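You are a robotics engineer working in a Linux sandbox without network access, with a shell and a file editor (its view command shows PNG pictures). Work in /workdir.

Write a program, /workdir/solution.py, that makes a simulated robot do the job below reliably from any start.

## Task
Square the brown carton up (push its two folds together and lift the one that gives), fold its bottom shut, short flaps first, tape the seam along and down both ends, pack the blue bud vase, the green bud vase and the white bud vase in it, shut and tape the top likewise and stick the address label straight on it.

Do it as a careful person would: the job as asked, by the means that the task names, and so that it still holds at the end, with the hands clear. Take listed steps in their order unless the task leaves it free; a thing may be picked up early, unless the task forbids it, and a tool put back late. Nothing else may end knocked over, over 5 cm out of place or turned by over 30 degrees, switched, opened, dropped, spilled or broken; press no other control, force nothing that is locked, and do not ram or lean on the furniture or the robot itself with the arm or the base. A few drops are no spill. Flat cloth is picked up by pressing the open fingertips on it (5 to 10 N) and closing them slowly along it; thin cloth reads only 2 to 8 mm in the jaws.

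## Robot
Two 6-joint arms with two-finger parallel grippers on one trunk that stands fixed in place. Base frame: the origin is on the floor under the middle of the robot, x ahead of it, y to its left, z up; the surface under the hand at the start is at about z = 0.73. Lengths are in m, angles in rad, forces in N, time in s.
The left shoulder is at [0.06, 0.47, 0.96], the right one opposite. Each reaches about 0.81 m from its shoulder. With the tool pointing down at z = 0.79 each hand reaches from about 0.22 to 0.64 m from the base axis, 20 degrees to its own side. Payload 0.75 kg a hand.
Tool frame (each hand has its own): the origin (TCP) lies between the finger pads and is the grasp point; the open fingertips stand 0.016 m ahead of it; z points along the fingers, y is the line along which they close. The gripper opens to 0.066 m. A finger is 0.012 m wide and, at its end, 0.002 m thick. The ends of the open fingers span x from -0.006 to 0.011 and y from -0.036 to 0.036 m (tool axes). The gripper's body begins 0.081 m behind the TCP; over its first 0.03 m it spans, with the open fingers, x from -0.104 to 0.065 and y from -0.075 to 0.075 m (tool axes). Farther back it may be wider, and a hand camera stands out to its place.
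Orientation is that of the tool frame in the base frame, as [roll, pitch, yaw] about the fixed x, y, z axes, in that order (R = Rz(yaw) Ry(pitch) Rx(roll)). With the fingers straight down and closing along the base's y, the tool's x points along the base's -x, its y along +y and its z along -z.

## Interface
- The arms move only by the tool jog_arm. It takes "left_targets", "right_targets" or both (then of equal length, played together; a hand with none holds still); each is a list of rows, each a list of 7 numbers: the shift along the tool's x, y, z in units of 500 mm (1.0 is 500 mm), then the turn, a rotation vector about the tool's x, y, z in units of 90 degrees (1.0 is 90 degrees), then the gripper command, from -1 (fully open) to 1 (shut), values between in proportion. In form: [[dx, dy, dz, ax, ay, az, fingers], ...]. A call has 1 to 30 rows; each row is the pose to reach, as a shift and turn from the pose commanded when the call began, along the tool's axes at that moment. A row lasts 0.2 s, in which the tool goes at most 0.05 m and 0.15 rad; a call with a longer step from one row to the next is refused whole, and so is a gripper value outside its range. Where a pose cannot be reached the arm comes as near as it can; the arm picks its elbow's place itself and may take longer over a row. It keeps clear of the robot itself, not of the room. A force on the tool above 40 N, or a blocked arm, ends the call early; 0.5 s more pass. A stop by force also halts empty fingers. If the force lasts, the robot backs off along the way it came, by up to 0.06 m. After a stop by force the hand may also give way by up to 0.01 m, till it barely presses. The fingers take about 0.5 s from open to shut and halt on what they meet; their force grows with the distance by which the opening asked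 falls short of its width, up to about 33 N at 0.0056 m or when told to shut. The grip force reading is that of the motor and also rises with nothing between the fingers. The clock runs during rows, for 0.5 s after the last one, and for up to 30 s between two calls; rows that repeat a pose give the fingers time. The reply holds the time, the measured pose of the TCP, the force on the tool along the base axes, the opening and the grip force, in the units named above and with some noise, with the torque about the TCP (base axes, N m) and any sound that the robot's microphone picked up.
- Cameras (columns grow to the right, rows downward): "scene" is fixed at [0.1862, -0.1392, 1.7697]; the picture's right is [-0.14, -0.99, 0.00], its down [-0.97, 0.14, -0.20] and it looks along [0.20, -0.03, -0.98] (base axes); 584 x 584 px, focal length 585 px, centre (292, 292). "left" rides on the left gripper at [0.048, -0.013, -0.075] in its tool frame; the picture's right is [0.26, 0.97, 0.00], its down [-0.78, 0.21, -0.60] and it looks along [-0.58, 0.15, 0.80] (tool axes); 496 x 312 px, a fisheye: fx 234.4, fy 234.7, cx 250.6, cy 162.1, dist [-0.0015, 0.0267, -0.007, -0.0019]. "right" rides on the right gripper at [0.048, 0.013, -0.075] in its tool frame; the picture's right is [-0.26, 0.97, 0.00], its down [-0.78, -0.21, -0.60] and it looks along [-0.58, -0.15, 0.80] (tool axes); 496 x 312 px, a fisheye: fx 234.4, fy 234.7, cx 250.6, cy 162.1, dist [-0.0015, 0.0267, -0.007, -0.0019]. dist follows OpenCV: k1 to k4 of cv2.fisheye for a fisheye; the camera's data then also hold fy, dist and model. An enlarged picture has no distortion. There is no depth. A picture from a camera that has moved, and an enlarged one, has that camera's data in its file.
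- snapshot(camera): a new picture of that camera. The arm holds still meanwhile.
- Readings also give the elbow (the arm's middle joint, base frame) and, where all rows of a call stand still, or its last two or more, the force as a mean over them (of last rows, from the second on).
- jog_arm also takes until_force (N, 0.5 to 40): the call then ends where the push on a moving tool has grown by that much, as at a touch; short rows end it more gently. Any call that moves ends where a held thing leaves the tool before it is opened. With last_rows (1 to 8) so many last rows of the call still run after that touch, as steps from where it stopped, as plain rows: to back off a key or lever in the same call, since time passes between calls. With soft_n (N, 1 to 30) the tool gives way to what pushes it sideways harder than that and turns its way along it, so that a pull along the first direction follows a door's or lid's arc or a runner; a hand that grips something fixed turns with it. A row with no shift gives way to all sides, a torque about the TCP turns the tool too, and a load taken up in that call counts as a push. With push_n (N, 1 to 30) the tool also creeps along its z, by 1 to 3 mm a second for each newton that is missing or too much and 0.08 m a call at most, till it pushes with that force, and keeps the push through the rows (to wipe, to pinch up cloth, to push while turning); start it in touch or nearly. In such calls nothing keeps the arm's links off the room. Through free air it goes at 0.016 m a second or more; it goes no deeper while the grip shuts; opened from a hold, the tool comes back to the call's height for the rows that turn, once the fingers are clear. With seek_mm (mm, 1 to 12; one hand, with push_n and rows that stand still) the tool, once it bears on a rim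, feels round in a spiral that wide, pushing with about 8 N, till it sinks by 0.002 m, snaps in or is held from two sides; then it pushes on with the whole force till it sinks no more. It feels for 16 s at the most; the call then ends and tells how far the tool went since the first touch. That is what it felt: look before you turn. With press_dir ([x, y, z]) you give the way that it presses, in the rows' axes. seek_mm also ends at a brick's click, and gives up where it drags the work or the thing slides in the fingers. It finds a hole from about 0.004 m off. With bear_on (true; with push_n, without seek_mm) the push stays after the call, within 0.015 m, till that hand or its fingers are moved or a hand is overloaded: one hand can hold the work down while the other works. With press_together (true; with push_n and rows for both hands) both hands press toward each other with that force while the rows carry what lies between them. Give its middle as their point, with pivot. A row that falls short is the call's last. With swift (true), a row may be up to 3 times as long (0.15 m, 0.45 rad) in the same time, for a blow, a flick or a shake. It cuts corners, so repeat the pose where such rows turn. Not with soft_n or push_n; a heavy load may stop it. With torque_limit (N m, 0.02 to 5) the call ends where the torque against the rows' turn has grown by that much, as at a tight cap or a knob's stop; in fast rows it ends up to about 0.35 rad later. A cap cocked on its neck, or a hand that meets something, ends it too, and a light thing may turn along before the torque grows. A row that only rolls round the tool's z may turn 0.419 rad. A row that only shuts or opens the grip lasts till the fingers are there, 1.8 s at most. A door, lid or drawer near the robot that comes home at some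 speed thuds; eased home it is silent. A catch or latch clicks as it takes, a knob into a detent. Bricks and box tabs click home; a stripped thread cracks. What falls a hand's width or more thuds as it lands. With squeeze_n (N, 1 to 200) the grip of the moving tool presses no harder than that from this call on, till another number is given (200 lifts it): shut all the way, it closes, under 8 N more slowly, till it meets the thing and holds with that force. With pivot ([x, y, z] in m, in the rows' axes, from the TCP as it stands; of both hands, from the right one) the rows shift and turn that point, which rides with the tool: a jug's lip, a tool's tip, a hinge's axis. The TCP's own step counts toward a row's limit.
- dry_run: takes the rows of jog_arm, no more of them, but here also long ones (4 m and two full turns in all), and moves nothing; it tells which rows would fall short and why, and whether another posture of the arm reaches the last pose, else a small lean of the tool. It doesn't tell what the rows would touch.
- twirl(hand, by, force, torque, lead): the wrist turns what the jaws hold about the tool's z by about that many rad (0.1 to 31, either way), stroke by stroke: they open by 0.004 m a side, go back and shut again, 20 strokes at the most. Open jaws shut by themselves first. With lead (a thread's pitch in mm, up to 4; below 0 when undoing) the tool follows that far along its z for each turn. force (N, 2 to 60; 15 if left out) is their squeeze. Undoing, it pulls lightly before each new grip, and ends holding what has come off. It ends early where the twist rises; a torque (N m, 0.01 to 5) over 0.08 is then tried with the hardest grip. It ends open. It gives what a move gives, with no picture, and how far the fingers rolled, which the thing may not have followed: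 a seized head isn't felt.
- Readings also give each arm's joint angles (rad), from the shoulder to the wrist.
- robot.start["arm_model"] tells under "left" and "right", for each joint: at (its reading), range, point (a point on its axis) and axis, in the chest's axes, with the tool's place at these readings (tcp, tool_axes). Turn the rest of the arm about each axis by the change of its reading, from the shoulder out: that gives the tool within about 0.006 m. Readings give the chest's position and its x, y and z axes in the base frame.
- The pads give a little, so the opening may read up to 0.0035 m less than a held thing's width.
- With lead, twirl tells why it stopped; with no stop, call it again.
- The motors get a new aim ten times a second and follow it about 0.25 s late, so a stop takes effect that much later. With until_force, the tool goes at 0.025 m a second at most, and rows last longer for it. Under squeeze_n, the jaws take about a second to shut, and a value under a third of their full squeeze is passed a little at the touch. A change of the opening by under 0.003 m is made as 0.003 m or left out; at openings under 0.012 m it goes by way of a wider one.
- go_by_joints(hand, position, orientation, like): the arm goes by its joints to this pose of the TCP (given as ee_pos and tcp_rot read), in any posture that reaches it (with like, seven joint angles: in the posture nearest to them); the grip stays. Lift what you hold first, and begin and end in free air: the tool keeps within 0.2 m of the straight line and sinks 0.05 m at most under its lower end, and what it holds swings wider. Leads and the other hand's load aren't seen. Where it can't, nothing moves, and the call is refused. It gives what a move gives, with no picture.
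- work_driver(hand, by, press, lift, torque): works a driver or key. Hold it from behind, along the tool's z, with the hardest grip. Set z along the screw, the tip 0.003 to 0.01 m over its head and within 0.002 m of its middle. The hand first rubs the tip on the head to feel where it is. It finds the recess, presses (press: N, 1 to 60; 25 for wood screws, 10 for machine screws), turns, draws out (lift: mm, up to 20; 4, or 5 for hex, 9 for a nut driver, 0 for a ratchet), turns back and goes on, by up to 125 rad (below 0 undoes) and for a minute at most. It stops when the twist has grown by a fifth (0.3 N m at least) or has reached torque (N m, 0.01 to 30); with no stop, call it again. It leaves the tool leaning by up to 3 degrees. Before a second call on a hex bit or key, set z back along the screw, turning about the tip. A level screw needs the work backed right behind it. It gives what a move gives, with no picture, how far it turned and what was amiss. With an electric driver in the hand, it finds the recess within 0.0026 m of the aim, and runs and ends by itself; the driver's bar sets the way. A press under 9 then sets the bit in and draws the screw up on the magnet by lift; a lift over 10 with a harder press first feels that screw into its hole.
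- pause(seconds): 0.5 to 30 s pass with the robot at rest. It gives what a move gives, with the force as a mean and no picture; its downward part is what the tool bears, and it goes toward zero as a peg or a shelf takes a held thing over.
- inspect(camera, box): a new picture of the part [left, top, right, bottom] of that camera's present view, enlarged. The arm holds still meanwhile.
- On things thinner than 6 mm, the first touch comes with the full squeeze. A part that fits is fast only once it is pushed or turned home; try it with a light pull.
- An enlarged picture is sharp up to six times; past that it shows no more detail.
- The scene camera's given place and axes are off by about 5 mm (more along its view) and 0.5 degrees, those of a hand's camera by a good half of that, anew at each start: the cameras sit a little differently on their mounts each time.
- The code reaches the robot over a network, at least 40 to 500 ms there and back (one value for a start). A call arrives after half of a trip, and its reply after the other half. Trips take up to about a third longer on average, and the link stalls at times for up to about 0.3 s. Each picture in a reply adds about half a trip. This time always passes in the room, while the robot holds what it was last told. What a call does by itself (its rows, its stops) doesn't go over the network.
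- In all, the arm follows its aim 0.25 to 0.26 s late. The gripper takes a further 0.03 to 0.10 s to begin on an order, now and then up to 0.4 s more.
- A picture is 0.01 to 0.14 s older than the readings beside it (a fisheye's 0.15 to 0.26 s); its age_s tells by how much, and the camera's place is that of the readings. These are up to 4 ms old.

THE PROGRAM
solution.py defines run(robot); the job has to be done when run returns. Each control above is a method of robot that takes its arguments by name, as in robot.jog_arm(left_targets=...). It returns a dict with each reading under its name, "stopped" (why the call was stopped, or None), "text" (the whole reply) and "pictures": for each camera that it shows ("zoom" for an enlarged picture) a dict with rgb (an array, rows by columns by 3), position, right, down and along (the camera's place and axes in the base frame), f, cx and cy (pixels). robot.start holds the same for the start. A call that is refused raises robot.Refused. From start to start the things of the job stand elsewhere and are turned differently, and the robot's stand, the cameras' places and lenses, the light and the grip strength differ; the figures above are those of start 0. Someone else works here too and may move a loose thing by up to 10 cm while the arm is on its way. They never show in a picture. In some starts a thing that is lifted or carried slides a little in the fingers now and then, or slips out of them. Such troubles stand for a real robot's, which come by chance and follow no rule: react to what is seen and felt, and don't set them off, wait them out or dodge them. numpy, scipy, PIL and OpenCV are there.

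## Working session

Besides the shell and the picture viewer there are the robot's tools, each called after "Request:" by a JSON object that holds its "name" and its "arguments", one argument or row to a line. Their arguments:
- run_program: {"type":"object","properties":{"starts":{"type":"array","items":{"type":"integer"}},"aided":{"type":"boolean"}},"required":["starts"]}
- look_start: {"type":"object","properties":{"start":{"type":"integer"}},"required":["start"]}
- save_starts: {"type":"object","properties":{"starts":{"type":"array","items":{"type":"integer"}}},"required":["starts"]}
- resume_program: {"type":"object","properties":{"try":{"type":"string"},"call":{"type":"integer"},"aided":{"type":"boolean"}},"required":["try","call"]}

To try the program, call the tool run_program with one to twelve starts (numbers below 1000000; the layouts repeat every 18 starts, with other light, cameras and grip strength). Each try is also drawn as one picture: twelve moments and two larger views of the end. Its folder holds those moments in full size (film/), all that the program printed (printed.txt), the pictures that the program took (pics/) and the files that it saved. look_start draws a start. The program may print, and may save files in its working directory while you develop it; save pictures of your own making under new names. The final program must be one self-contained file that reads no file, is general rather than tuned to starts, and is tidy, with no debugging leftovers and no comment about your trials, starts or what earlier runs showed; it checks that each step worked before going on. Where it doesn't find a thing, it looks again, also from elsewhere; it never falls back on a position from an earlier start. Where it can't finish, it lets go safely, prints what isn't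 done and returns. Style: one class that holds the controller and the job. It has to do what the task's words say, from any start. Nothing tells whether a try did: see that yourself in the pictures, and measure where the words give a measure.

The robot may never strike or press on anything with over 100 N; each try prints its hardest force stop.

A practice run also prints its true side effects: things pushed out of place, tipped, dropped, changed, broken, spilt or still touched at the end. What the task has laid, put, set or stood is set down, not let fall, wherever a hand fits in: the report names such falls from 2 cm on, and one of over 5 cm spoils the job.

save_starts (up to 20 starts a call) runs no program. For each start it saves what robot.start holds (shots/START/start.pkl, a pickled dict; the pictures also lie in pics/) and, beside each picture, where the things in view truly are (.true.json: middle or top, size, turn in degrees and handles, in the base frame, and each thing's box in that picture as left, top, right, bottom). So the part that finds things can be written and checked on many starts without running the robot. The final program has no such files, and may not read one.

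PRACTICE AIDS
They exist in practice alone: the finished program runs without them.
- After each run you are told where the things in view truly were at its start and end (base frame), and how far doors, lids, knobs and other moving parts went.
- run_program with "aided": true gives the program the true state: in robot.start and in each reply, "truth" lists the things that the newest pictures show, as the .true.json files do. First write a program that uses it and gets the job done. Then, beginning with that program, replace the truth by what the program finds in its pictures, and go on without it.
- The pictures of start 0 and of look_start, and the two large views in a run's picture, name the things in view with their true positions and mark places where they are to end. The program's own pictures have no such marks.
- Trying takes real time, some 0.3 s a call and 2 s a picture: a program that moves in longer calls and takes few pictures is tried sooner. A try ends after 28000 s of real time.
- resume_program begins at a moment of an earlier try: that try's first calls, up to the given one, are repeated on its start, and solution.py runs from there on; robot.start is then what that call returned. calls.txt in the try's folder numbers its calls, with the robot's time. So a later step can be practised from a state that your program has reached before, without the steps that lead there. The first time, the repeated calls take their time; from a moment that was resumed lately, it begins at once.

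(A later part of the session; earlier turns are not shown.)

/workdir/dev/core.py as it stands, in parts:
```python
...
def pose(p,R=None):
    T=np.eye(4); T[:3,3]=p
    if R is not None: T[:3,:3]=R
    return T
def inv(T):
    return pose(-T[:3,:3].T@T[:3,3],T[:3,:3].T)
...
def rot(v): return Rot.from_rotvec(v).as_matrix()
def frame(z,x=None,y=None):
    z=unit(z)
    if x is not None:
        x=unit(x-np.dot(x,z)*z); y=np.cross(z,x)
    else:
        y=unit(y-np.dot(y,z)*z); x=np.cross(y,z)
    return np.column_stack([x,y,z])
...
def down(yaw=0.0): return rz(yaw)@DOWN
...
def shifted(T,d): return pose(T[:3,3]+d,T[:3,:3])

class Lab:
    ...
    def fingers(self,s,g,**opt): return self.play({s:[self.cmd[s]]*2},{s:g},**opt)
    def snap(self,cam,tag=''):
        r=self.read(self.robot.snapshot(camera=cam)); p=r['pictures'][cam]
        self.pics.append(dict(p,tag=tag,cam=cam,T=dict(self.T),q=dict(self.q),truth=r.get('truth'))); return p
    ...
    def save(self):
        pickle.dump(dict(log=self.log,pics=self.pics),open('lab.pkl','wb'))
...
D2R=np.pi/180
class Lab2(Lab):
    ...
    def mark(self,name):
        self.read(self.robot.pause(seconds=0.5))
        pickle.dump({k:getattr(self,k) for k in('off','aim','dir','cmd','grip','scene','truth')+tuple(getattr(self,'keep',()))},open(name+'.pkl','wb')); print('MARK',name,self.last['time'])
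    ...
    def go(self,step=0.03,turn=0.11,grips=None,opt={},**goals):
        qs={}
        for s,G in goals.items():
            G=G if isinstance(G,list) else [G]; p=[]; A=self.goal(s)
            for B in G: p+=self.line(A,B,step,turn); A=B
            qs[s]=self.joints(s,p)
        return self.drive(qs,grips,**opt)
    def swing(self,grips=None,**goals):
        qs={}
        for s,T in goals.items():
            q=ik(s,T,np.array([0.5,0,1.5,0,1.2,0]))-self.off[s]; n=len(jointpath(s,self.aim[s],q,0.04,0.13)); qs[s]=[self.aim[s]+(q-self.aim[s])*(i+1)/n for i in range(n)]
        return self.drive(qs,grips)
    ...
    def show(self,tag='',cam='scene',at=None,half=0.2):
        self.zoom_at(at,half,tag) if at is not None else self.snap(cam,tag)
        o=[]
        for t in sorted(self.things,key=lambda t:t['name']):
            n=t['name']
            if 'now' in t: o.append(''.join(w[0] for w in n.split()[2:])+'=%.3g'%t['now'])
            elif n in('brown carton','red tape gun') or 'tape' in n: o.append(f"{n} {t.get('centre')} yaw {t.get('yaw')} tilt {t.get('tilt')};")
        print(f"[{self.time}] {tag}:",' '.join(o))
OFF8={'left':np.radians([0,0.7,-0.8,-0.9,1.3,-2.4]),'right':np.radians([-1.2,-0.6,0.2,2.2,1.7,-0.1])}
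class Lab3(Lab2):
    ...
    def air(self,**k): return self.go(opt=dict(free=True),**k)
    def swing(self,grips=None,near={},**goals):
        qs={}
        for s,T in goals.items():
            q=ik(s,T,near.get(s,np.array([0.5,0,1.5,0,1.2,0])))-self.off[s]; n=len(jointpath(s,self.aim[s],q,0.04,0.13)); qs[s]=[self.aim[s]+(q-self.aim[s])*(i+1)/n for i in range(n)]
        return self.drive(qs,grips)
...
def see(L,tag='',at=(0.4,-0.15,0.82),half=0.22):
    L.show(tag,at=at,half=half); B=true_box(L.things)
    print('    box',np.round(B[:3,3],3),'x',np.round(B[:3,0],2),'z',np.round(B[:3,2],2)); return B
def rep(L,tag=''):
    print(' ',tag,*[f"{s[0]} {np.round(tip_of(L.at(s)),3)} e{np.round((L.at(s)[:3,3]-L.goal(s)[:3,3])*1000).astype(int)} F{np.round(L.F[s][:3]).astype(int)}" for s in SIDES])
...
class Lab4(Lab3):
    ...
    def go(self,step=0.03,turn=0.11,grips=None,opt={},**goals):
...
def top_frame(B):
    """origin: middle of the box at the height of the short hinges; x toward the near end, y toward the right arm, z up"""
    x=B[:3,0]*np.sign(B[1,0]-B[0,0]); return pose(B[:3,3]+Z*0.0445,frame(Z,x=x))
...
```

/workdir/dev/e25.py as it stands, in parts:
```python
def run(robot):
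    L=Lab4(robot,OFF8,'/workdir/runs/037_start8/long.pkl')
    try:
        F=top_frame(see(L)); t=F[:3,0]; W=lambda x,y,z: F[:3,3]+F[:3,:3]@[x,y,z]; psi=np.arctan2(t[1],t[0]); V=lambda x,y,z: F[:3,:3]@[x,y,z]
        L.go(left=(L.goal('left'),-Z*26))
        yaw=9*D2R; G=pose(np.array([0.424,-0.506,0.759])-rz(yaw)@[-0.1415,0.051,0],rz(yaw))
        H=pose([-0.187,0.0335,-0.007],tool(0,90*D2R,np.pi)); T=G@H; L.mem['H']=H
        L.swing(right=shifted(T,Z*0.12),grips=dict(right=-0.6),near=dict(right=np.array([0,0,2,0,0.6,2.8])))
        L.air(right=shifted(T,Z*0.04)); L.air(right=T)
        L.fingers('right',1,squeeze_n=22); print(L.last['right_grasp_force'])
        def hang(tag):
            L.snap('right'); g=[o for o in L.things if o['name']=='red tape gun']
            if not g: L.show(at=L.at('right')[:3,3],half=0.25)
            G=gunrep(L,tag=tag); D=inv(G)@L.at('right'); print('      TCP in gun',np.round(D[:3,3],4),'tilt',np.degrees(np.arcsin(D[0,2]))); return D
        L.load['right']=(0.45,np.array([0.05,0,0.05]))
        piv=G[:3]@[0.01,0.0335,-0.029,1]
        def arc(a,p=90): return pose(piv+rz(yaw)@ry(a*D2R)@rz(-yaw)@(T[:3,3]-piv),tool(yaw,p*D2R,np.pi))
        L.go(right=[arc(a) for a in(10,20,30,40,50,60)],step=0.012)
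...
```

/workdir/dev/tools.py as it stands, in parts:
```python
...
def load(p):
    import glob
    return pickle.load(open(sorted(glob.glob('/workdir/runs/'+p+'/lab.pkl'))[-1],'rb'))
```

View /workdir/view/a.png

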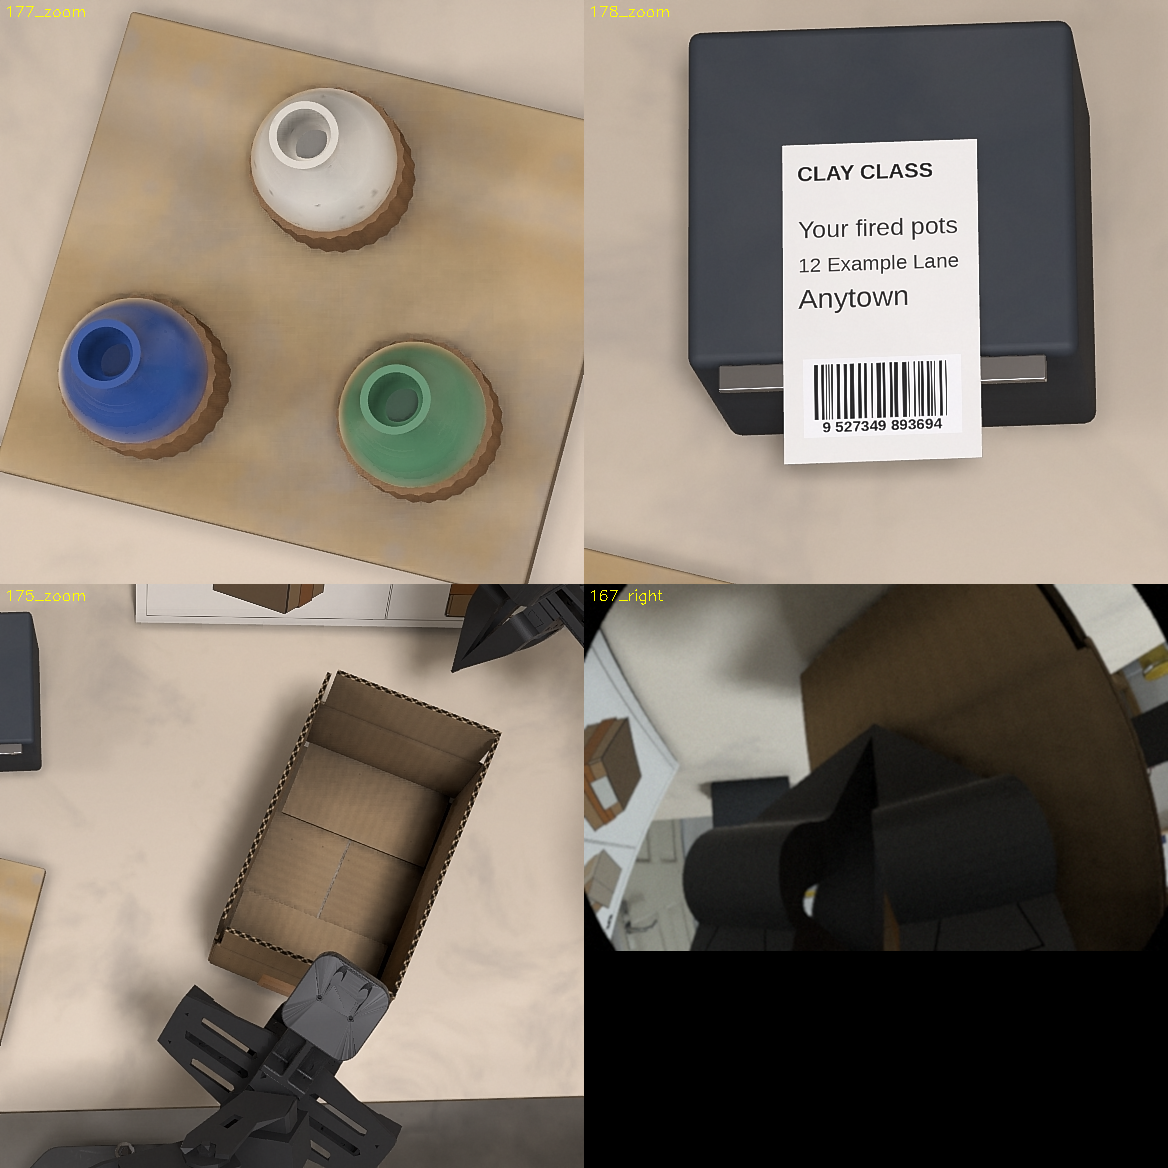

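```bash
cd /workdir && sed -n 215,470p dev/core.py
```

```text
        return self.drive(qs,grips)
    def err(self,s,tag=''):
        print(f'  {tag} {s} at',np.round(self.at(s)[:3,3],4),'err mm',np.round((self.at(s)[:3,3]-self.goal(s)[:3,3])*1000,1),'F',np.round(self.F[s][:3]),'open',self.open[s])
    def show(self,tag='',cam='scene',at=None,half=0.2):
        self.zoom_at(at,half,tag) if at is not None else self.snap(cam,tag)
        o=[]
        for t in sorted(self.things,key=lambda t:t['name']):
            n=t['name']
            if 'now' in t: o.append(''.join(w[0] for w in n.split()[2:])+'=%.3g'%t['now'])
            elif n in('brown carton','red tape gun') or 'tape' in n: o.append(f"{n} {t.get('centre')} yaw {t.get('yaw')} tilt {t.get('tilt')};")
        print(f"[{self.time}] {tag}:",' '.join(o))
OFF8={'left':np.radians([0,0.7,-0.8,-0.9,1.3,-2.4]),'right':np.radians([-1.2,-0.6,0.2,2.2,1.7,-0.1])}
class Lab3(Lab2):
    """Lab2 with leads learnt per joint and direction on free moves"""
    keep=['lead','mem']
    def __init__(self,robot,off=None,state=None):
        self.lead={s:np.array([-FRICTION,FRICTION]) for s in SIDES}; self.mem={}
        super().__init__(robot,off,state)
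    def drive(self,qs,grips=None,free=False,**opt):
        n=max(len(p) for p in qs.values()); P={}; run={}
        for s,p in qs.items():
            P[s]=[]; run[s]=np.zeros(6)
            for q in list(p)+[p[-1]]*(n-len(p)):
                d=q-self.aim[s]; run[s]=np.where(d*run[s]<0,d,run[s]+d)
                self.dir[s]=np.clip(self.dir[s]+d/0.002,-1,1); self.aim[s]=q; w=(self.dir[s]+1)/2
                P[s].append(fk(s,q+sag(s,q)+self.lead[s][0]*(1-w)+self.lead[s][1]*w))
        rows={s:[] for s in P}
        for i in range(n):
            prev={s:P[s][i-1] if i else self.cmd[s] for s in P}
            g=np.array([gap(prev[s],P[s][i]) for s in P]).max(0); k=int(max(g[0]/0.048,g[1]/0.145))+1
            for s in P: rows[s]+=[blend(prev[s],P[s][i],(j+1)/k) for j in range(k)]
        r=self.play(rows,grips,**opt)
        if free and not r['stopped']:
            for s in qs:
                e=np.clip(self.aim[s]-self.q[s],-0.01,0.01)
                self.lead[s][0]+=e*(run[s]<-0.005); self.lead[s][1]+=e*(run[s]>0.005)
        extra=[l for l in r['text'].split('\n') if not l.startswith(('left_','right_','time','chest','left joints','right joints','stops so far'))]
        if extra: print('   >>',extra)
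        return r
    def air(self,**k): return self.go(opt=dict(free=True),**k)
    def swing(self,grips=None,near={},**goals):
        qs={}
        for s,T in goals.items():
            q=ik(s,T,near.get(s,np.array([0.5,0,1.5,0,1.2,0])))-self.off[s]; n=len(jointpath(s,self.aim[s],q,0.04,0.13)); qs[s]=[self.aim[s]+(q-self.aim[s])*(i+1)/n for i in range(n)]
        return self.drive(qs,grips)
    def box(self):
        """true pose of the carton's front wall from the truth's hinges"""
        return self.truth['brown carton']
def true_box(things):
    """box frame: x long axis (toward the right wall), z toward the top flaps"""
    A,B=[],[]
    side={'left':(-0.10175,0,0.0445),'right':(0.10175,0,0.0445),'front':(0,0.06675,0.048),'back':(0,-0.06675,0.048)}
    for t in things:
        w=t['name'].split()
        if w[:2]!=['brown','carton'] or w[-1]=='inside': continue
        x,y,h=side['front' if len(w)==2 else w[2]]
        if w[-1]=='flap': A.append([x,y,h if w[3]=='top' else -h]); B.append(t['pivot'])
        else: A.append([x,y,0]); B.append(t['centre'])
    A,B=np.array(A),np.array(B); R=Rot.align_vectors(B-B.mean(0),A-A.mean(0))[0].as_matrix()
    return pose(B.mean(0)-R@A.mean(0),R)
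def tipped(P,R,y=0): return pose(np.asarray(P)-R@[0.003,y,0.016],R)
def tip_of(T,y=0): return T[:3,3]+T[:3,:3]@[0.003,y,0.016]
def see(L,tag='',at=(0.4,-0.15,0.82),half=0.22):
    L.show(tag,at=at,half=half); B=true_box(L.things)
    print('    box',np.round(B[:3,3],3),'x',np.round(B[:3,0],2),'z',np.round(B[:3,2],2)); return B
def rep(L,tag=''):
    print(' ',tag,*[f"{s[0]} {np.round(tip_of(L.at(s)),3)} e{np.round((L.at(s)[:3,3]-L.goal(s)[:3,3])*1000).astype(int)} F{np.round(L.F[s][:3]).astype(int)}" for s in SIDES])
Z=np.array([0,0,1.0])
def flaps(L):
    return {''.join(w[0] for w in t['name'].split()[2:]):t['now'] for t in L.things if 'now' in t}
HINGE={'left':(np.array([-1.0,0,0]),0.10175,0.0445),'right':(np.array([1.0,0,0]),0.10175,0.0445),'front':(np.array([0,1.0,0]),0.06675,0.048),'back':(np.array([0,-1.0,0]),0.06675,0.048)}
def on_flap(B,wall,ang,rho,along=0.0,out=0.00175):
    """point on the outer face of the upper flap of that wall"""
    n,d,h=HINGE[wall]; n=B[:3,:3]@n; up=B[:3,2]*np.sign(B[2,2]); a=ang*D2R
    return B[:3,3]+n*d+up*h+(up*np.cos(a)-n*np.sin(a))*rho+(n*np.cos(a)+up*np.sin(a))*out+np.cross(up,n)*along
STIFF=np.array([140,265,227,50,50,15.0])
class Lab4(Lab3):
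    keep=['lead','mem','push','load']
    def __init__(self,robot,off=None,state=None):
        self.push={s:np.zeros(3) for s in SIDES}; self.load={s:None for s in SIDES}
        super().__init__(robot,off,state)
    def bend(self,s,q,F):
        J=jac(s,q); w=np.r_[F,0,0,0]
        if self.load[s] is not None:
            m,c=self.load[s]; g=Z*9.81*m; w=w+np.r_[g,np.cross(fk(s,q)[:3,:3]@c,g)]
        return J.T@w/STIFF
    def go(self,step=0.03,turn=0.11,grips=None,opt={},**goals):
        qs={}; Fs={}
        for s,G in goals.items():
            G=G if isinstance(G,list) else [G]; p=[]; f=[]; A=self.goal(s); FA=self.push[s]
            for B in G:
                B,FB=B if isinstance(B,tuple) else (B,np.zeros(3))
                seg=self.line(A,B,step,turn); k=max(len(seg),int(np.linalg.norm(FB-FA)/5)+1)
                p+=[blend(A,B,(i+1)/k) for i in range(k)]; f+=[FA+(FB-FA)*(i+1)/k for i in range(k)]; A,FA=B,FB
            qs[s]=self.joints(s,p); Fs[s]=f
        return self.drive(qs,grips,forces=Fs,**opt)
    def drive(self,qs,grips=None,free=False,forces={},**opt):
        n=max(len(p) for p in qs.values()); P={}; run={}
        for s,p in qs.items():
            P[s]=[]; run[s]=np.zeros(6); f=forces.get(s,[np.zeros(3)])
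            for i in range(n):
                q=p[min(i,len(p)-1)]; self.push[s]=f[min(i,len(f)-1)]
                d=q-self.aim[s]; run[s]=np.where(d*run[s]<0,d,run[s]+d)
                self.dir[s]=np.clip(self.dir[s]+d/0.002,-1,1); self.aim[s]=q; w=(self.dir[s]+1)/2
                P[s].append(fk(s,q+sag(s,q)+self.bend(s,q,self.push[s])+self.lead[s][0]*(1-w)+self.lead[s][1]*w))
        rows={s:[] for s in P}
        for i in range(n):
            prev={s:P[s][i-1] if i else self.cmd[s] for s in P}
            g=np.array([gap(prev[s],P[s][i]) for s in P]).max(0); k=int(max(g[0]/0.048,g[1]/0.145))+1
            for s in P: rows[s]+=[blend(prev[s],P[s][i],(j+1)/k) for j in range(k)]
        r=self.play(rows,grips,**opt)
        if free and not r['stopped']:
            for s in qs:
                e=np.clip(self.aim[s]-self.q[s],-0.01,0.01)
                self.lead[s][0]+=e*(run[s]<-0.005); self.lead[s][1]+=e*(run[s]>0.005)
        extra=[l for l in r['text'].split('\n') if not l.startswith(('left_','right_','time','chest','left joints','right joints','stops so far'))]
        if extra: print('   >>',extra)
        return r
def top_frame(B):
    """origin: middle of the box at the height of the short hinges; x toward the near end, y toward the right arm, z up"""
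    x=B[:3,0]*np.sign(B[1,0]-B[0,0]); return pose(B[:3,3]+Z*0.0445,frame(Z,x=x))
def tp(P,R,y=0): return pose(np.asarray(P)-R@[0.007,y,0.016],R)
def short(a,rho,o): a*=D2R; return 0.10175-rho*np.sin(a)+o*np.cos(a),rho*np.cos(a)+o*np.sin(a)
def long(a,rho,o): a*=D2R; return 0.06675-rho*np.sin(a)+o*np.cos(a),0.0035+rho*np.cos(a)+o*np.sin(a)
def shut(L,look=None):
    look=look or (lambda: see(L))
    F=top_frame(look()); psi=np.arctan2(F[1,0],F[0,0]); W=lambda x,y,z: F[:3,3]+F[:3,:3]@[x,y,z]; V=lambda x,y,z: F[:3,:3]@[x,y,z]
    c=lambda a: np.cos(a*D2R); s=lambda a: np.sin(a*D2R); force=lambda a: np.interp(a,[0,25,90,135],[0,4.2,7,9])
    RL=tool(psi-np.pi-3*D2R,40*D2R,0); sy=np.sign(RL[:,1]@F[:3,1])
    def l(a,o=0.002): x,z=short(a,0.045,o); return tp(W(x,-0.009,z),RL,sy*0.034),V(-c(a),0,-s(a))*force(a)*0.7
    def r(a,o=0.003): x,z=short(a,0.042,o); return tipped(W(-x,-0.009,z),tool(psi,np.interp(a,[0,90,135],[64,66,72])*D2R,np.pi/2)),V(c(a),0,-s(a))*force(a)*0.75
    L.swing(left=shifted(l(0,0.03)[0],Z*0.06),right=shifted(r(0,0.02)[0],Z*0.05),grips=dict(left=-1,right=1),near=dict(right=np.array([0.5,0,1.5,0,1.2,-1])))
    L.air(left=l(0,0.015),right=r(0,0.015)); rep(L,'ready')
    A=np.linspace(0,98,12); L.go(left=[l(a) for a in A],right=[r(a) for a in A],step=0.012); rep(L,'in'); look()
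    A=np.linspace(98,135,6); L.go(right=[r(a) for a in A],step=0.012); rep(L,'over'); look()
    x,z=short(98,0.045,0.002); Fq=l(98)[1]
    for w in(0.054,0.042,0.03):
        held=tp(W(x,-0.069+w/2,z),RL); L.go(left=(held,Fq),grips=dict(left=1-w/0.033))
    L.read(L.robot.pause(seconds=14))
    L.go(right=[r(a)[0] for a in np.linspace(135,70,6)]+[shifted(r(70)[0],Z*0.1)],step=0.02); rep(L,'narrow'); F=top_frame(look()); psi=np.arctan2(F[1,0],F[0,0])
    RR=tool(psi-np.pi/2,45*D2R,0)
    def r(a,o=0.002,x=0.05): y,z=long(a,0.05,o); return tp(W(x,y,z),RR),V(0,-c(a),-s(a))*force(a)
    L.swing(right=shifted(r(0,0.03)[0],Z*0.06),grips=dict(right=-0.8)); L.air(right=r(0,0.015))
    A=np.linspace(0,92,13); L.go(right=[r(a) for a in A],left=[(held,Fq+V(0,c(a),0)*force(a)) for a in A],step=0.012); rep(L,'in'); look()
    L.read(L.robot.pause(seconds=8))
    brace=lambda o,f=0: (tp(W(0.05,0.0685+o,-0.012),RR),V(0,-f,0))
    L.go(right=[r(60)[0],r(20)[0],r(0,0.02),brace(0.015),brace(0.002)],step=0.015); rep(L,'brace')
    L.go(left=shifted(held,Z*0.055+V(0,0.008,0))); L.fingers('left',-1); F=top_frame(look())
    def l(a,o=0.002): y,z=long(a,np.interp(a,[0,45,90],[0.054,0.05,0.036]),o); return tp(W(0.055,-y,z),RL,-sy*0.034),V(0,c(a),-s(a))*force(a)
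    L.go(left=l(0,0.004),right=brace(0),step=0.015); rep(L,'fork'); look(); a0=0
    for top in(25,50,90):
        A=np.linspace(a0,top,5); a0=top; L.go(left=[l(a) for a in A],right=[brace(0,force(a)*c(a)*(a<60)) for a in A],step=0.012); rep(L,'in'); look()
    L.go(left=(l(90)[0],-Z*18)); L.go(right=[brace(0.02),shifted(brace(0.04)[0],Z*0.08)]); rep(L,'held'); look()
def gun_pose(P,t,e):
    """upright gun: roller centre at P, travel direction t, handle raised by e degrees"""
    x=-(np.cos(e*D2R)*t+np.sin(e*D2R)*Z); return pose(P,frame(np.cross(Z,t),x=x))
def others(L):
    for t in L.things:
        if 'carton' not in t['name'] and 'vase' not in t['name'] and 'label' not in t['name']: print('     ',{k:v for k,v in t.items() if k not in('box',)})
def true_gun(L,guess):
    from scipy.optimize import least_squares
    g=[t for t in L.things if t['name']=='red tape gun']
    if not g: return None
    g=g[0]
    def T(v): return pose(guess[:3,3]+v[:3],rot(v[3:])@guess[:3,:3])
    def f(v):
        G=T(v); x=G[:3,0]; r=[G[:3]@[-0.1415,0.051,0,1]-g['centre'],G[:3]@[-0.2345,0.0335,0,1]-g['handles'][0],[0.1*(np.arccos(G[2,2])-g['tilt']*D2R)],0.002*v[3:],[0.1*(x[1]*np.cos(g['yaw']*D2R)-x[0]*np.sin(g['yaw']*D2R))]]
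        h=np.abs(G[2,:3])@[0.307,0.125,0.058]; r.append([0.5*(h-g['foot_top_z'][1]+g['foot_top_z'][0])])
        return np.concatenate(r)
    return T(min((least_squares(f,np.r_[0,0,0,guess[:3,1]*a]) for a in(0.01,0.3,-0.3)),key=lambda r:r.cost).x)
def gunrep(L,F=None,tag=''):
    G0=L.at('right')@inv(L.mem['H']); G=true_gun(L,G0)
    if G is None: print('    gun unseen'); return
    D=inv(G0)@G; print('    gun',tag,'slip deg',np.round(np.degrees(rotvec(D[:3,:3])),1),'roller err',np.round(D[:3,3]*1000).astype(int),'roller',np.round((inv(F)@G)[:3,3] if F is not None else G[:3,3],3),'open',L.open['right'],'Fr',np.round(L.F['right'][:3]),'e',np.round((L.at('right')[:3,3]-L.goal('right')[:3,3])*1000))
    return G
def taping(L):
    F=L.mem.get('F'); 
    if F is None: F=L.mem['F']=top_frame(see(L))
    t=F[:3,0]; W=lambda x,y,z: F[:3,3]+F[:3,:3]@[x,y,z]; V=lambda x,y,z: F[:3,:3]@[x,y,z]
    def g(x,z,e,fx=0,fz=0,y=0): return gun_pose(W(x,y,z),t,e)@L.mem['H'],V(fx,0,fz)
    def look(x,half=0.15):
        L.zoom_at(W(x,0,0),half)
        try: B=inv(F)@true_box(L.things); print('   box',np.round(B[:3,3],3),'yaw',round(np.degrees(np.arctan(B[1,0]/B[0,0])),1),'tilt',round(np.degrees(np.arccos(min(1,abs(B[2,2])))),1),{k:v for k,v in flaps(L).items() if k in('bbf','fbf')},end='')
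        except Exception: pass
        gunrep(L,F); [print(o) for o in L.things if 'tape' in o['name'] and 'gun' not in o['name']]
    return F,W,V,g,look
def take_gun(L,F,yaw=9*D2R,centre=(0.424,-0.506,0.759),pitch=57):
    t=F[:3,0]; W=lambda x,y,z: F[:3,3]+F[:3,:3]@[x,y,z]; psi=np.arctan2(t[1],t[0])
    G=pose(np.array(centre)-rz(yaw)@[-0.1415,0.051,0],rz(yaw))
    H=pose([-0.185,0.0335,-0.009],tool(0,pitch*D2R,np.pi)); T=G@H; L.mem['H']=H; L.mem['home']=G
    near=dict(right=np.array([0,0,2,2.0,0.4,0.5]))
    L.swing(right=shifted(T,Z*0.12),grips=dict(right=-0.6),near=near)
    L.air(right=shifted(T,Z*0.04)); L.air(right=T); L.fingers('right',1); print(L.q['right'])
    def hang(tag):
        L.snap('right'); g=[o for o in L.things if o['name']=='red tape gun']
        if not g: L.show(at=L.at('right')[:3,3],half=0.25)
        G=gunrep(L,tag=tag); D=inv(G)@L.at('right'); print('      TCP in gun',np.round(D[:3,3],4),'tilt',np.degrees(np.arcsin(D[0,2]))); return D
    L.load['right']=(0.4,inv(H)[:3]@[-0.11,0.04,0,1])
    L.go(right=shifted(T,Z*0.12),step=0.012); hang('up')
    p=T[:3,3]+[0.04,0,0.3]; U=gun_pose(W(-0.12,0.14,-0.02),t,90)@H
    L.go(right=[pose(p,tool(a,90*D2R,np.pi)) for a in np.linspace(yaw,psi+np.pi/2,5)]+[U])
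    L.mem['H']=H=hang('upright'); L.load['right']=(0.4,inv(H)[:3]@[-0.11,0.04,0,1])
def tape_run(L,F,W,V,g,look):
    t=F[:3,0]; psi=np.arctan2(t[1],t[0])
    for z in(-0.031,-0.012):
        L.go(right=[g(-0.124,z,108),g(-0.116,z,108),g(-0.1155,z,108,6,-3)],step=0.005); look(-0.1,0.12); L.go(right=g(-0.124,z,108),step=0.01)
    L.go(right=[g(-0.124,0.028,100),g(-0.097,0.028,88),g(-0.097,0.019,85),g(-0.097,0.017,85,0,-5)],step=0.008); look(-0.1,0.12)
    L.go(right=[g(-0.09,0.017,85,4,-5),g(0.0,0.017,80,4,-5)],step=0.008); look(0)
    T=L.goal('left'); RL=tool(psi+130*D2R,38*D2R,0); P=W(0.03,-0.05,0.005)
    L.go(left=[shifted(T,Z*0.01),shifted(T,Z*0.025+V(0.01,0,0)),shifted(T,Z*0.025+V(0.02,-0.07,0)),tp(P+Z*0.02,RL)],grips=dict(left=-0.2)); look(0)
    L.go(left=[tp(P,RL),(tp(P,RL),-Z*14)],step=0.01); rep(L)
    L.go(right=[g(0.095,0.017,55,4,-5)],step=0.008); look(0.05)
    L.go(right=[g(0.1,0.024,50),g(0.122,0.018,40),g(0.122,-0.008,32),g(0.116,-0.008,32),g(0.1155,-0.008,32,-6,-3)],step=0.006); look(0.08,0.1)
    L.go(right=[g(0.1155,-0.04,30,-6,-5)],step=0.005); look(0.08,0.1)
    L.go(right=[g(0.125,-0.04,30),g(0.19,0.04,45)],step=0.012); look(0.08,0.1)
    L.go(left=[tp(P+Z*0.02,RL),tp(P+Z*0.08+V(0,-0.1,0),RL)]); look(0)
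def put_gun(L,F,W,V,g,look):
    t=F[:3,0]; psi=np.arctan2(t[1],t[0]); H=L.mem['H']; G=L.mem['home']; T=G@H; yaw=np.arctan2(G[1,0],G[0,0]); p=T[:3,3]+[0.04,0,0.3]
    L.go(right=[g(0.12,0.06,70,y=0.03),g(-0.05,0.03,90,y=0.14)]+[pose(p,tool(a,90*D2R,np.pi)) for a in np.linspace(psi+np.pi/2,yaw,5)]+[shifted(T,Z*0.12)])
    L.air(right=shifted(T,Z*0.03)); L.snap('right'); gunrep(L,tag='over')
    L.go(right=T,step=0.005); L.snap('right'); gunrep(L,tag='down')
    L.load['right']=None; L.go(right=T); L.fingers('right',-0.6); L.go(right=shifted(T,Z*0.12)); L.snap('right'); print([o for o in L.things if 'gun' in o['name']])
def flip2(L,N=10):
    F=top_frame(see(L)); R0=F[:3,:3]; n=R0[:,1]; c=F[:3,3].copy(); psi=np.arctan2(R0[1,0],R0[0,0])
    RL=tool(psi+118*D2R,40*D2R,0)
    def both(f,h,o=0,force=0):
        R=R0@ry(f*np.pi); b=np.interp(f,[0,0.5,1],[40,-20,-40])*D2R; p=np.r_[c[:2],h]
        Rr=frame(-n*np.cos(b)-R[:,2]*np.sin(b),y=-R[:,0])
        return (tp(p-n*(0.0685+o),RL),n*force),(tipped(p+n*(0.0685+o+0.002),Rr),-n*force)
    def go(steps,**k): P=[both(*a) for a in steps]; return L.go(left=[p[0] for p in P],right=[p[1] for p in P],**k)
    l,r=both(0,0.834,0.04)
    L.swing(left=shifted(l[0],Z*0.05),right=shifted(r[0],Z*0.1),grips=dict(left=1,right=0.45),near=dict(right=np.array([0.1,0.5,2.4,2,1,0.5])))
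    l,r=both(0,0.834,0.012); L.air(left=l[0],right=r[0]); rep(L); print(L.q['right'])
    go([(0,0.834,0),(0,0.834,0,N)],step=0.004); rep(L); see(L)
    go([(0,0.86,0,N),(0.08,0.892,0,N)],step=0.012); rep(L); see(L)
    go([(f,0.895,0,N) for f in np.linspace(0.1,0.5,8)],step=0.012); rep(L); see(L)
    go([(f,0.895,0,N) for f in np.linspace(0.5,0.9,8)]+[(1,0.86,0,N)],step=0.012); rep(L); see(L)
    go([(1,0.79,0,N)],step=0.006); rep(L); see(L)
    go([(1,0.79,0,0),(1,0.79,0.03,0),(1,0.88,0.06)],step=0.008); rep(L); see(L)
def wall_tip(P,R): return pose(np.asarray(P)-R@[-0.001,0,0.016],R)
def flip2(L,N=7,y=-0.005,z=0.803):
    F=top_frame(see(L)); R0=F[:3,:3]; t=R0[:,0]; c=(F[:3,3]+y*R0[:,1])[:2]; psi=np.arctan2(R0[1,0],R0[0,0])
    RL=tool(psi-np.pi-12*D2R,48*D2R,0); RR=tool(psi-32*D2R,50*D2R,0)
    def both(h,o=0,force=0,w=0):
        p=np.r_[c,h]+w*R0[:,1]; return (wall_tip(p+t*(0.1035+o),RL),-t*force),(wall_tip(p-t*(0.1035+o),RR),t*force)
    def go(steps,**k): P=[both(*a) for a in steps]; return L.go(left=[p[0] for p in P],right=[p[1] for p in P],**k)
    l,r=both(z+0.06,0.03)
    L.swing(left=l[0],right=r[0],grips=dict(left=1,right=1),near=dict(right=np.array([0.3,0.8,1.3,1,1.8,-2]))); print(L.q)
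    l,r=both(z+0.01,0.022); L.air(left=l[0],right=r[0]); rep(L)
    l,r=both(z,0.012); L.air(left=l[0],right=r[0]); rep(L)
    go([(z,0),(z,0,N)],step=0.004); rep(L); see(L); L.snap('left'); L.snap('right')
    go([(z+0.015,0,N,0.015),(z+0.055,0,N,0.005)],step=0.004); L.read(L.robot.pause(seconds=2)); rep(L); see(L)
    go([(0.845,0,N,-0.01),(0.82,0,N,0.015)],step=0.005); rep(L); see(L)
    go([(0.82,0,0,0.015),(0.82,0.02,0,0.015),(0.9,0.025,0,0.02)],step=0.008); rep(L); see(L)
```

```bash
cd /workdir && python3 - <<'E'
import pickle,json
s=pickle.load(open('runs/060_start8/upright.pkl','rb'))
for k,t in s['truth'].items(): print({a:b for a,b in t.items() if a!='box'})
E
cat dev/lay.py | head -30; cat dev/mk.sh
```

```text
{'name': 'brown carton', 'centre': [0.448, -0.13, 0.78], 'size': [0.2, 0.096, 0.004], 'yaw': -25.0, 'tilt': 90, 'foot_top_z': [0.732, 0.828]}
{'name': 'bud vase', 'centre': [0.42, 0.15, 0.777], 'size': [0.053, 0.053, 0.07], 'yaw': 75.0, 'tilt': 0, 'foot_top_z': [0.742, 0.812]}
{'name': 'brown carton inside', 'top': [0.419, -0.19, 0.738], 'size': [0.188, 0.118], 'yaw': -25.0}
{'name': 'address label', 'centre': [0.538, 0.106, 0.805], 'size': [0.06, 0.102, 0.0], 'yaw': -89.0, 'tilt': 0, 'foot_top_z': [0.804, 0.806]}
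{'name': 'brown carton left wall', 'centre': [0.328, -0.148, 0.78], 'moves': 'turns', 'axis': [0.0, 0.0, -1.0], 'pivot': [0.304, -0.208, 0.78], 'now': 88.7, 'shut_open': [90.0, 0.0]}
{'name': 'brown carton front bottom flap', 'centre': [0.426, -0.171, 0.757], 'handles': [[0.386, -0.178, 0.764]], 'moves': 'turns', 'axis': [-0.9, 0.43, 0.02], 'pivot': [0.439, -0.142, 0.748], 'now': 90.3, 'shut_open': [90.0, 0.0]}
{'name': 'brown carton left bottom flap', 'centre': [0.359, -0.161, 0.736], 'handles': [[0.373, -0.19, 0.736]], 'moves': 'turns', 'axis': [-0.4, -0.91, 0.0], 'pivot': [0.328, -0.148, 0.736], 'now': 89.9, 'shut_open': [90.0, 0.0]}
{'name': 'brown carton back wall', 'centre': [0.393, -0.252, 0.78], 'moves': 'turns', 'axis': [0.0, 0.0, -1.0], 'pivot': [0.485, -0.293, 0.78], 'now': 91.3, 'shut_open': [90.0, 0.0]}
{'name': 'brown carton back bottom flap', 'centre': [0.406, -0.221, 0.732], 'handles': [[0.446, -0.213, 0.732]], 'moves': 'turns', 'axis': [0.9, -0.43, -0.01], 'pivot': [0.392, -0.251, 0.732], 'now': 90.2, 'shut_open': [90.0, 0.0]}
{'name': 'brown carton left top flap', 'centre': [0.328, -0.148, 0.857], 'handles': [[0.328, -0.148, 0.882]], 'moves': 'turns', 'axis': [0.4, 0.91, 0.0], 'pivot': [0.328, -0.148, 0.824], 'now': 0.0, 'shut_open': [90.0, 0.0]}
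{'name': 'brown carton front top flap', 'centre': [0.448, -0.13, 0.861], 'handles': [[0.448, -0.13, 0.886]], 'moves': 'turns', 'axis': [0.9, -0.43, 0.0], 'pivot': [0.448, -0.13, 0.828], 'now': 0.2, 'shut_open': [90.0, 0.0]}
{'name': 'vase board', 'centre': [0.377, 0.157, 0.736], 'size': [0.19, 0.17, 0.012], 'yaw': -105.0, 'tilt': 0, 'foot_top_z': [0.73, 0.742]}
{'name': 'brown carton back top flap', 'centre': [0.395, -0.249, 0.861], 'handles': [[0.396, -0.247, 0.886]], 'moves': 'turns', 'axis': [-0.9, 0.43, 0.0], 'pivot': [0.393, -0.252, 0.828], 'now': 5.9, 'shut_open': [90.0, 0.0]}
{'name': 'label feeder', 'centre': [0.57, 0.106, 0.767], 'size': [0.12, 0.118, 0.075], 'yaw': -89.0, 'tilt': 0, 'foot_top_z': [0.73, 0.805]}
{'name': 'red tape gun', 'centre': [0.432, -0.52, 0.759], 'size': [0.307, 0.125, 0.058], 'yaw': 14.0, 'tilt': 0, 'foot_top_z': [0.73, 0.788], 'handles': [[0.345, -0.56, 0.759]]}
{'name': 'brown carton right bottom flap', 'centre': [0.482, -0.221, 0.736], 'handles': [[0.468, -0.192, 0.736]], 'moves': 'turns', 'axis': [0.4, 0.91, 0.0], 'pivot': [0.513, -0.234, 0.736], 'now': 89.9, 'shut_open': [90.0, 0.0]}
{'name': 'brown carton right wall', 'centre': [0.513, -0.235, 0.78], 'moves': 'turns', 'axis': [0.0, 0.0, -1.0], 'pivot': [0.537, -0.174, 0.78], 'now': 88.7, 'shut_open': [90.0, 0.0]}
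{'name': 'brown carton right top flap', 'centre': [0.513, -0.234, 0.857], 'handles': [[0.513, -0.234, 0.882]], 'moves': 'turns', 'axis': [-0.4, -0.91, 0.0], 'pivot': [0.513, -0.234, 0.824], 'now': 0.0, 'shut_open': [90.0, 0.0]}
{'name': 'leaflet', 'centre': [0.734, -0.25, 0.863], 'size': [0.42, 0.193, 0.265], 'yaw': -93.0, 'tilt': 0, 'foot_top_z': [0.73, 0.995]}
import json,glob,sys,numpy as np,cv2
sys.path.insert(0,'/workdir/dev')
from core import *
def things(s):
    out={}; vs=[]
    for f in glob.glob(f'/workdir/shots/{s}/pics/*.true.json'):
        for t in json.load(open(f))['things']:
            if t['name']=='bud vase':
                if not any(np.allclose(t['centre'],v['centre'],atol=0.003) for v in vs): vs.append(t)
            else: out[t['name']]=t
    out['vases']=vs
    if 'brown carton' not in out:
        w=out['brown carton left wall']; ax=np.array(w['axis']); yaw=np.degrees(np.arctan2(ax[0],-ax[1])); 
        b=out['brown carton back wall']; d=np.array(b['pivot'])-w['pivot']; yaw=np.degrees(np.arctan2(d[1],d[0]))
        out['brown carton']=dict(centre=list(np.round(np.array(b['pivot'])-rz(np.radians(yaw))@[0.2294,0,0],3)),yaw=round(yaw))
    return out
if __name__=='__main__':
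    ims=[]
    for s in range(18):
        T=things(s); S=300
        im=np.full((190,345,3),255,np.uint8)
        px=lambda p:(int((0.4-p[1])*S),int((0.8-p[0])*S))
        def rect(c,yaw,x0,x1,y0,y1,col):
            R=rz(np.radians(yaw))[:2,:2]
            cv2.polylines(im,[np.array([px(np.array(c[:2])+R@p) for p in([x0,y0],[x1,y0],[x1,y1],[x0,y1])])],True,col,1,cv2.LINE_AA)
        for r in(0.6,0.73): cv2.circle(im,px((0.06,0.47)),int(r*S),(255,180,180),1,cv2.LINE_AA)
        cv2.circle(im,px((0.06,-0.47)),int(0.6*S),(180,180,255),1,cv2.LINE_AA)
        c=T['brown carton']; rect(c['centre'],c['yaw'],-0.1,0.23,-0.113,0.113,(0,90,160)); rect(c['centre'],c['yaw'],-0.1,0.1,-0.048,0.048,(0,90,160))
        for n in('vase board','label feeder','red tape gun'):
            if n in T: t=T[n]; rect(t['centre'],t['yaw'],-t['size'][0]/2,t['size'][0]/2,-t['size'][1]/2,t['size'][1]/2,(0,0,0))
#!/bin/bash
# mk.sh exp.py : solution.py = core + experiment
cd /workdir; cat dev/core.py "$@" > solution.py; python3 -m py_compile solution.py
```

```bash
cd /workdir
cat >> dev/core.py <<'E'
def vases(L):
    return [t for t in L.things if t['name']=='bud vase']
def vrep(L,F=None):
    for t in vases(L): print('      vase',np.round((inv(F)@np.r_[t['centre'],1])[:3],3) if F is not None else t['centre'],'tilt',t['tilt'],t['foot_top_z'])
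def pack(L,depth=0.013):
    F=top_frame(see(L)); psi=np.arctan2(F[1,0],F[0,0]); L.show(at=[0.37,0.1,0.78],half=0.2); vs=[np.array(t['centre']) for t in vases(L)]; print(vs)
    vs.sort(key=lambda v:v[1]); relay=np.array([0.33,-0.02,0.73])
    L.swing(right=pose([0.36,-0.3,1.0],down(0.5)),left=pose([0.34,0.1,0.98],down(-0.8)),grips=dict(left=-0.5,right=-0.5))
    H=lambda R: pose([0,0,0.07+0.016-depth],R)
    for k,(v,slot,lean,cam) in enumerate(zip(vs,[(0.055,0.0),(-0.01,0.03),(-0.01,-0.03)],[(-12,-4),(0,-8),(0,8)],[-1,-1,1])):
        T=pose(np.r_[v[:2],0.742])@H(down(-0.8))
        L.air(left=shifted(T,Z*0.07),grips=dict(left=-0.5)); L.air(left=shifted(T,Z*0.025)); L.snap('left'); L.air(left=T); L.fingers('left',1,squeeze_n=15); print('open',L.open['left'],L.last['left_grasp_force']); L.snap('left')
        U=pose(relay)@H(down(-0.8))
        L.go(left=[shifted(T,Z*0.09),shifted(U,Z*0.09)]); L.air(left=shifted(U,Z*0.02)); L.show(at=relay,half=0.15); vrep(L); L.go(left=shifted(U,-Z*0.001),step=0.006); L.fingers('left',-0.5)
        L.go(left=[shifted(U,Z*0.07),pose([0.34,0.15,0.95],down(-0.8))]); L.show(at=relay,half=0.15); vrep(L)
        v=min((np.array(t['centre']) for t in vases(L)),key=lambda p:np.linalg.norm(p-relay))
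        Rb=frame(-Z,x=F[:3,1]*cam); T=pose(np.r_[v[:2],0.73])@H(Rb)
        near=dict(right=np.array([1.0,0,1.5,0,1.2,0]))
        L.swing(right=shifted(T,Z*0.12),grips=dict(right=-0.5),near=near); print(L.q['right'])
        L.air(right=shifted(T,Z*0.025)); L.snap('right'); L.air(right=T); L.fingers('right',1,squeeze_n=15); print('open',L.open['right'],L.last['right_grasp_force']); L.snap('right')
        Rl=rot(F[:3,:3]@np.radians([-lean[1],lean[0],0])); base=(F@[slot[0],slot[1],0,1])[:3]; base[2]=0.7375+0.022*np.sin(np.hypot(*lean)*D2R)
        U=pose(base,Rl)@H(Rb); mid=pose(np.r_[F[:2,3],0.91])@H(Rb)
        L.go(right=[shifted(T,Z*0.08),pose(np.r_[T[:2,3]*0.7+mid[:2,3]*0.3,mid[2,3]],Rb),mid]); L.air(right=shifted(U,Z*0.08+0.5*np.r_[F[:2,3]-base[:2],0])); L.air(right=shifted(U,Z*0.055)); L.snap('right')
        L.go(right=U,step=0.01); rep(L); L.snap('right'); vrep(L,F); L.fingers('right',-0.2); L.go(right=[shifted(U,Z*0.03),shifted(U,Z*0.11),pose([0.3,-0.35,1.0],Rb)])
        B=see(L,half=0.13); vrep(L,F)
E
cat > dev/e35.py <<'E'
def run(robot):
    L=Lab4(robot,OFF8,'/workdir/runs/060_start8/upright.pkl')
    try:
        pack(L); L.mark('packed')
    finally: L.save()
E
dev/mk.sh dev/e35.py
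```

```text
(no output)
```

Request:
{"name": "resume_program", "arguments": {
  "try": "060_start8",
  "call": 139,
  "aided": true
}}

```text
start 8: the program ran to its end; ended at 376 s after 88 calls; force stops 0; side effects: none; picture: runs/061_start8/film.png
truly, at the start (base frame, m): brown carton middle [0.401, -0.127, 0.732], turned -82.0 degrees; bud vase middle [0.348, 0.215, 0.777], turned 75.0 degrees; brown carton inside top [0.359, -0.133, 0.798], turned -82.0 degrees; bud vase middle [0.331, 0.12, 0.777], turned 75.0 degrees; bud vase middle [0.42, 0.15, 0.777], turned 75.0 degrees; address label middle [0.538, 0.106, 0.805], turned -89.0 degrees; brown carton left wall middle [0.396, -0.092, 0.738], turned to 2.0 degrees (shut 90.0, open 0.0); brown carton front bottom flap middle [0.321, -0.138, 0.732], turned to 0.0 degrees (shut 90.0, open 0.0); brown carton left bottom flap middle [0.319, -0.103, 0.738], turned to 0.0 degrees (shut 90.0, open 0.0); brown carton back wall middle [0.42, -0.255, 0.74], turned to 178.0 degrees (shut 90.0, open 0.0); brown carton back bottom flap middle [0.339, -0.267, 0.74], turned to 0.0 degrees (shut 90.0, open 0.0); brown carton left top flap middle [0.473, -0.081, 0.738], turned to 0.0 degrees (shut 90.0, open 0.0); brown carton front top flap middle [0.482, -0.115, 0.732], turned to 0.0 degrees (shut 90.0, open 0.0); vase board middle [0.377, 0.157, 0.736], turned -105.0 degrees; brown carton back top flap middle [0.5, -0.244, 0.74], turned to 0.0 degrees (shut 90.0, open 0.0); label feeder middle [0.57, 0.106, 0.767], turned -89.0 degrees
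truly, at the end (base frame, m): brown carton middle [0.447, -0.13, 0.78], turned -25.0 degrees; bud vase middle [0.443, -0.163, 0.769], turned 72.0 degrees; brown carton inside top [0.419, -0.191, 0.738], turned -25.0 degrees; bud vase middle [0.381, -0.153, 0.772], turned 85.0 degrees; bud vase middle [0.416, -0.226, 0.769], turned 78.0 degrees; address label middle [0.538, 0.106, 0.805], turned -89.0 degrees; brown carton back top flap middle [0.395, -0.249, 0.861], turned to 5.9 degrees (shut 90.0, open 0.0); vase board middle [0.377, 0.157, 0.736], turned -105.0 degrees; brown carton left top flap middle [0.328, -0.148, 0.857], turned to 0.0 degrees (shut 90.0, open 0.0); brown carton back wall middle [0.393, -0.253, 0.78], turned to 91.3 degrees (shut 90.0, open 0.0); brown carton right top flap middle [0.513, -0.235, 0.857], turned to 0.0 degrees (shut 90.0, open 0.0); brown carton front top flap middle [0.448, -0.13, 0.861], turned to -1.5 degrees (shut 90.0, open 0.0); brown carton left wall middle [0.328, -0.148, 0.78], turned to 88.7 degrees (shut 90.0, open 0.0); label feeder middle [0.57, 0.106, 0.767], turned -89.0 degrees; brown carton back bottom flap middle [0.407, -0.223, 0.732], turned to 90.2 degrees (shut 90.0, open 0.0); brown carton right wall middle [0.513, -0.235, 0.78], turned to 88.7 degrees (shut 90.0, open 0.0)
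truly, parts that move: brown carton left wall turns from 90 (shut) to 0 (open) degrees: 2 at the start, 2 to 88.7 on the way, 88.7 at the end; brown carton front bottom flap turns from 90 (shut) to 0 (open) degrees: 0 at the start, 0 to 90.3 on the way, 90.3 at the end; brown carton left bottom flap turns from 90 (shut) to 0 (open) degrees: 0 at the start, 0 to 90 on the way, 89.9 at the end; brown carton back wall turns from 90 (shut) to 0 (open) degrees: 178 at the start, 91.3 to 178 on the way, 91.3 at the end; brown carton back bottom flap turns from 90 (shut) to 0 (open) degrees: 0 at the start, 0 to 90.3 on the way, 90.2 at the end; brown carton left top flap turns from 90 (shut) to 0 (open) degrees: 0 at the start, 0 to 0 on the way, 0 at the end; brown carton front top flap turns from 90 (shut) to 0 (open) degrees: 0 at the start, -1.5 to 0.2 on the way, -1.5 at the end; brown carton back top flap turns from 90 (shut) to 0 (open) degrees: 0 at the start, 0 to 7.1 on the way, 5.9 at the end
89.9
      vase [0.348, 0.215, 0.777] tilt 0 [0.742, 0.812]
      vase [0.381, -0.153, 0.772] tilt 0 [0.737, 0.807]
      vase [0.333, -0.021, 0.79] tilt 1 [0.755, 0.826]
[313.1] : brown carton [0.447, -0.13, 0.78] yaw -25.0 tilt 90; bbf=90.2 btf=5.9 bw=91.3 ftf=-1.5 ltf=0 lw=88.7 rtf=0 red tape gun [0.432, -0.52, 0.759] yaw 14.0 tilt 0;
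      vase [0.348, 0.215, 0.777] tilt 0 [0.742, 0.812]
      vase [0.381, -0.153, 0.772] tilt 0 [0.737, 0.807]
      vase [0.332, -0.02, 0.765] tilt 0 [0.73, 0.8]
[ 1.052  0.649  1.054 -0.051  1.396  3.039]
open 0.0202 14.6
   l [0.336 0.157 0.933] e[-2  5 -1] F[ 5 -5 -2] r [ 0.422 -0.215  0.795] e[ 0 -2 -1] F[3 3 4]
      vase [ 0.236 -0.338 -0.048] tilt 0 [0.742, 0.812]
      vase [ 0.052 -0.018 -0.053] tilt 0 [0.737, 0.807]
      vase [-0.013  0.026 -0.052] tilt 8 [0.734, 0.813]
[332.9] : brown carton [0.447, -0.13, 0.78] yaw -25.0 tilt 90; bbf=90.2 btf=5.9 bw=91.3 ftf=-1.5 ltf=0 lw=88.7 rtf=0 rw=88.7
    box [ 0.42  -0.192  0.78 ] x [ 0.91 -0.42  0.  ] z [-0.  0.  1.]
      vase [ 0.236 -0.338 -0.048] tilt 0 [0.742, 0.812]
      vase [ 0.052 -0.018 -0.053] tilt 0 [0.737, 0.807]
      vase [-0.011  0.034 -0.056] tilt 1 [0.733, 0.805]
open 0.02 13.2
[343.1] : brown carton [0.447, -0.13, 0.78] yaw -25.0 tilt 90; bbf=90.2 btf=5.9 bw=91.3 fbf=90.3 ftf=-1.5 lbf=89.9 ltf=0 lw=88.7 rbf=89.9
      vase [0.334, -0.021, 0.791] tilt 1 [0.756, 0.827]
      vase [0.381, -0.153, 0.772] tilt 0 [0.737, 0.807]
      vase [0.416, -0.226, 0.769] tilt 1 [0.733, 0.805]
[348.6] : brown carton [0.447, -0.13, 0.78] yaw -25.0 tilt 90; bbf=90.2 btf=5.9 bw=91.3 ftf=-1.5 ltf=0 lw=88.7 rtf=0 rw=88.7
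      vase [0.336, -0.024, 0.765] tilt 0 [0.73, 0.8]
      vase [0.381, -0.153, 0.772] tilt 0 [0.737, 0.807]
      vase [0.416, -0.226, 0.769] tilt 1 [0.733, 0.805]
[ 1.035  0.648  1.059 -0.035  1.393 -0.117]
open 0.023 15.3
   l [0.34  0.154 0.937] e[2 2 3] F[ 4 -6 -1] r [ 0.436 -0.179  0.796] e[-2 -1 -1] F[3 2 4]
      vase [-0.01  -0.027 -0.051] tilt 9 [0.735, 0.813]
      vase [ 0.052 -0.018 -0.053] tilt 0 [0.737, 0.807]
      vase [-0.011  0.034 -0.056] tilt 1 [0.733, 0.805]
[374.9] : brown carton [0.447, -0.13, 0.78] yaw -25.0 tilt 90; bbf=90.2 btf=5.9 bw=91.3 ftf=-1.5 ltf=0 lw=88.7 rtf=0 rw=88.7
    box [ 0.42  -0.192  0.78 ] x [ 0.91 -0.42  0.  ] z [-0.  0.  1.]
      vase [-0.009 -0.035 -0.056] tilt 0 [0.733, 0.804]
      vase [ 0.052 -0.018 -0.053] tilt 0 [0.737, 0.807]
      vase [-0.011  0.034 -0.056] tilt 1 [0.733, 0.805]
MARK packed 376.1
```

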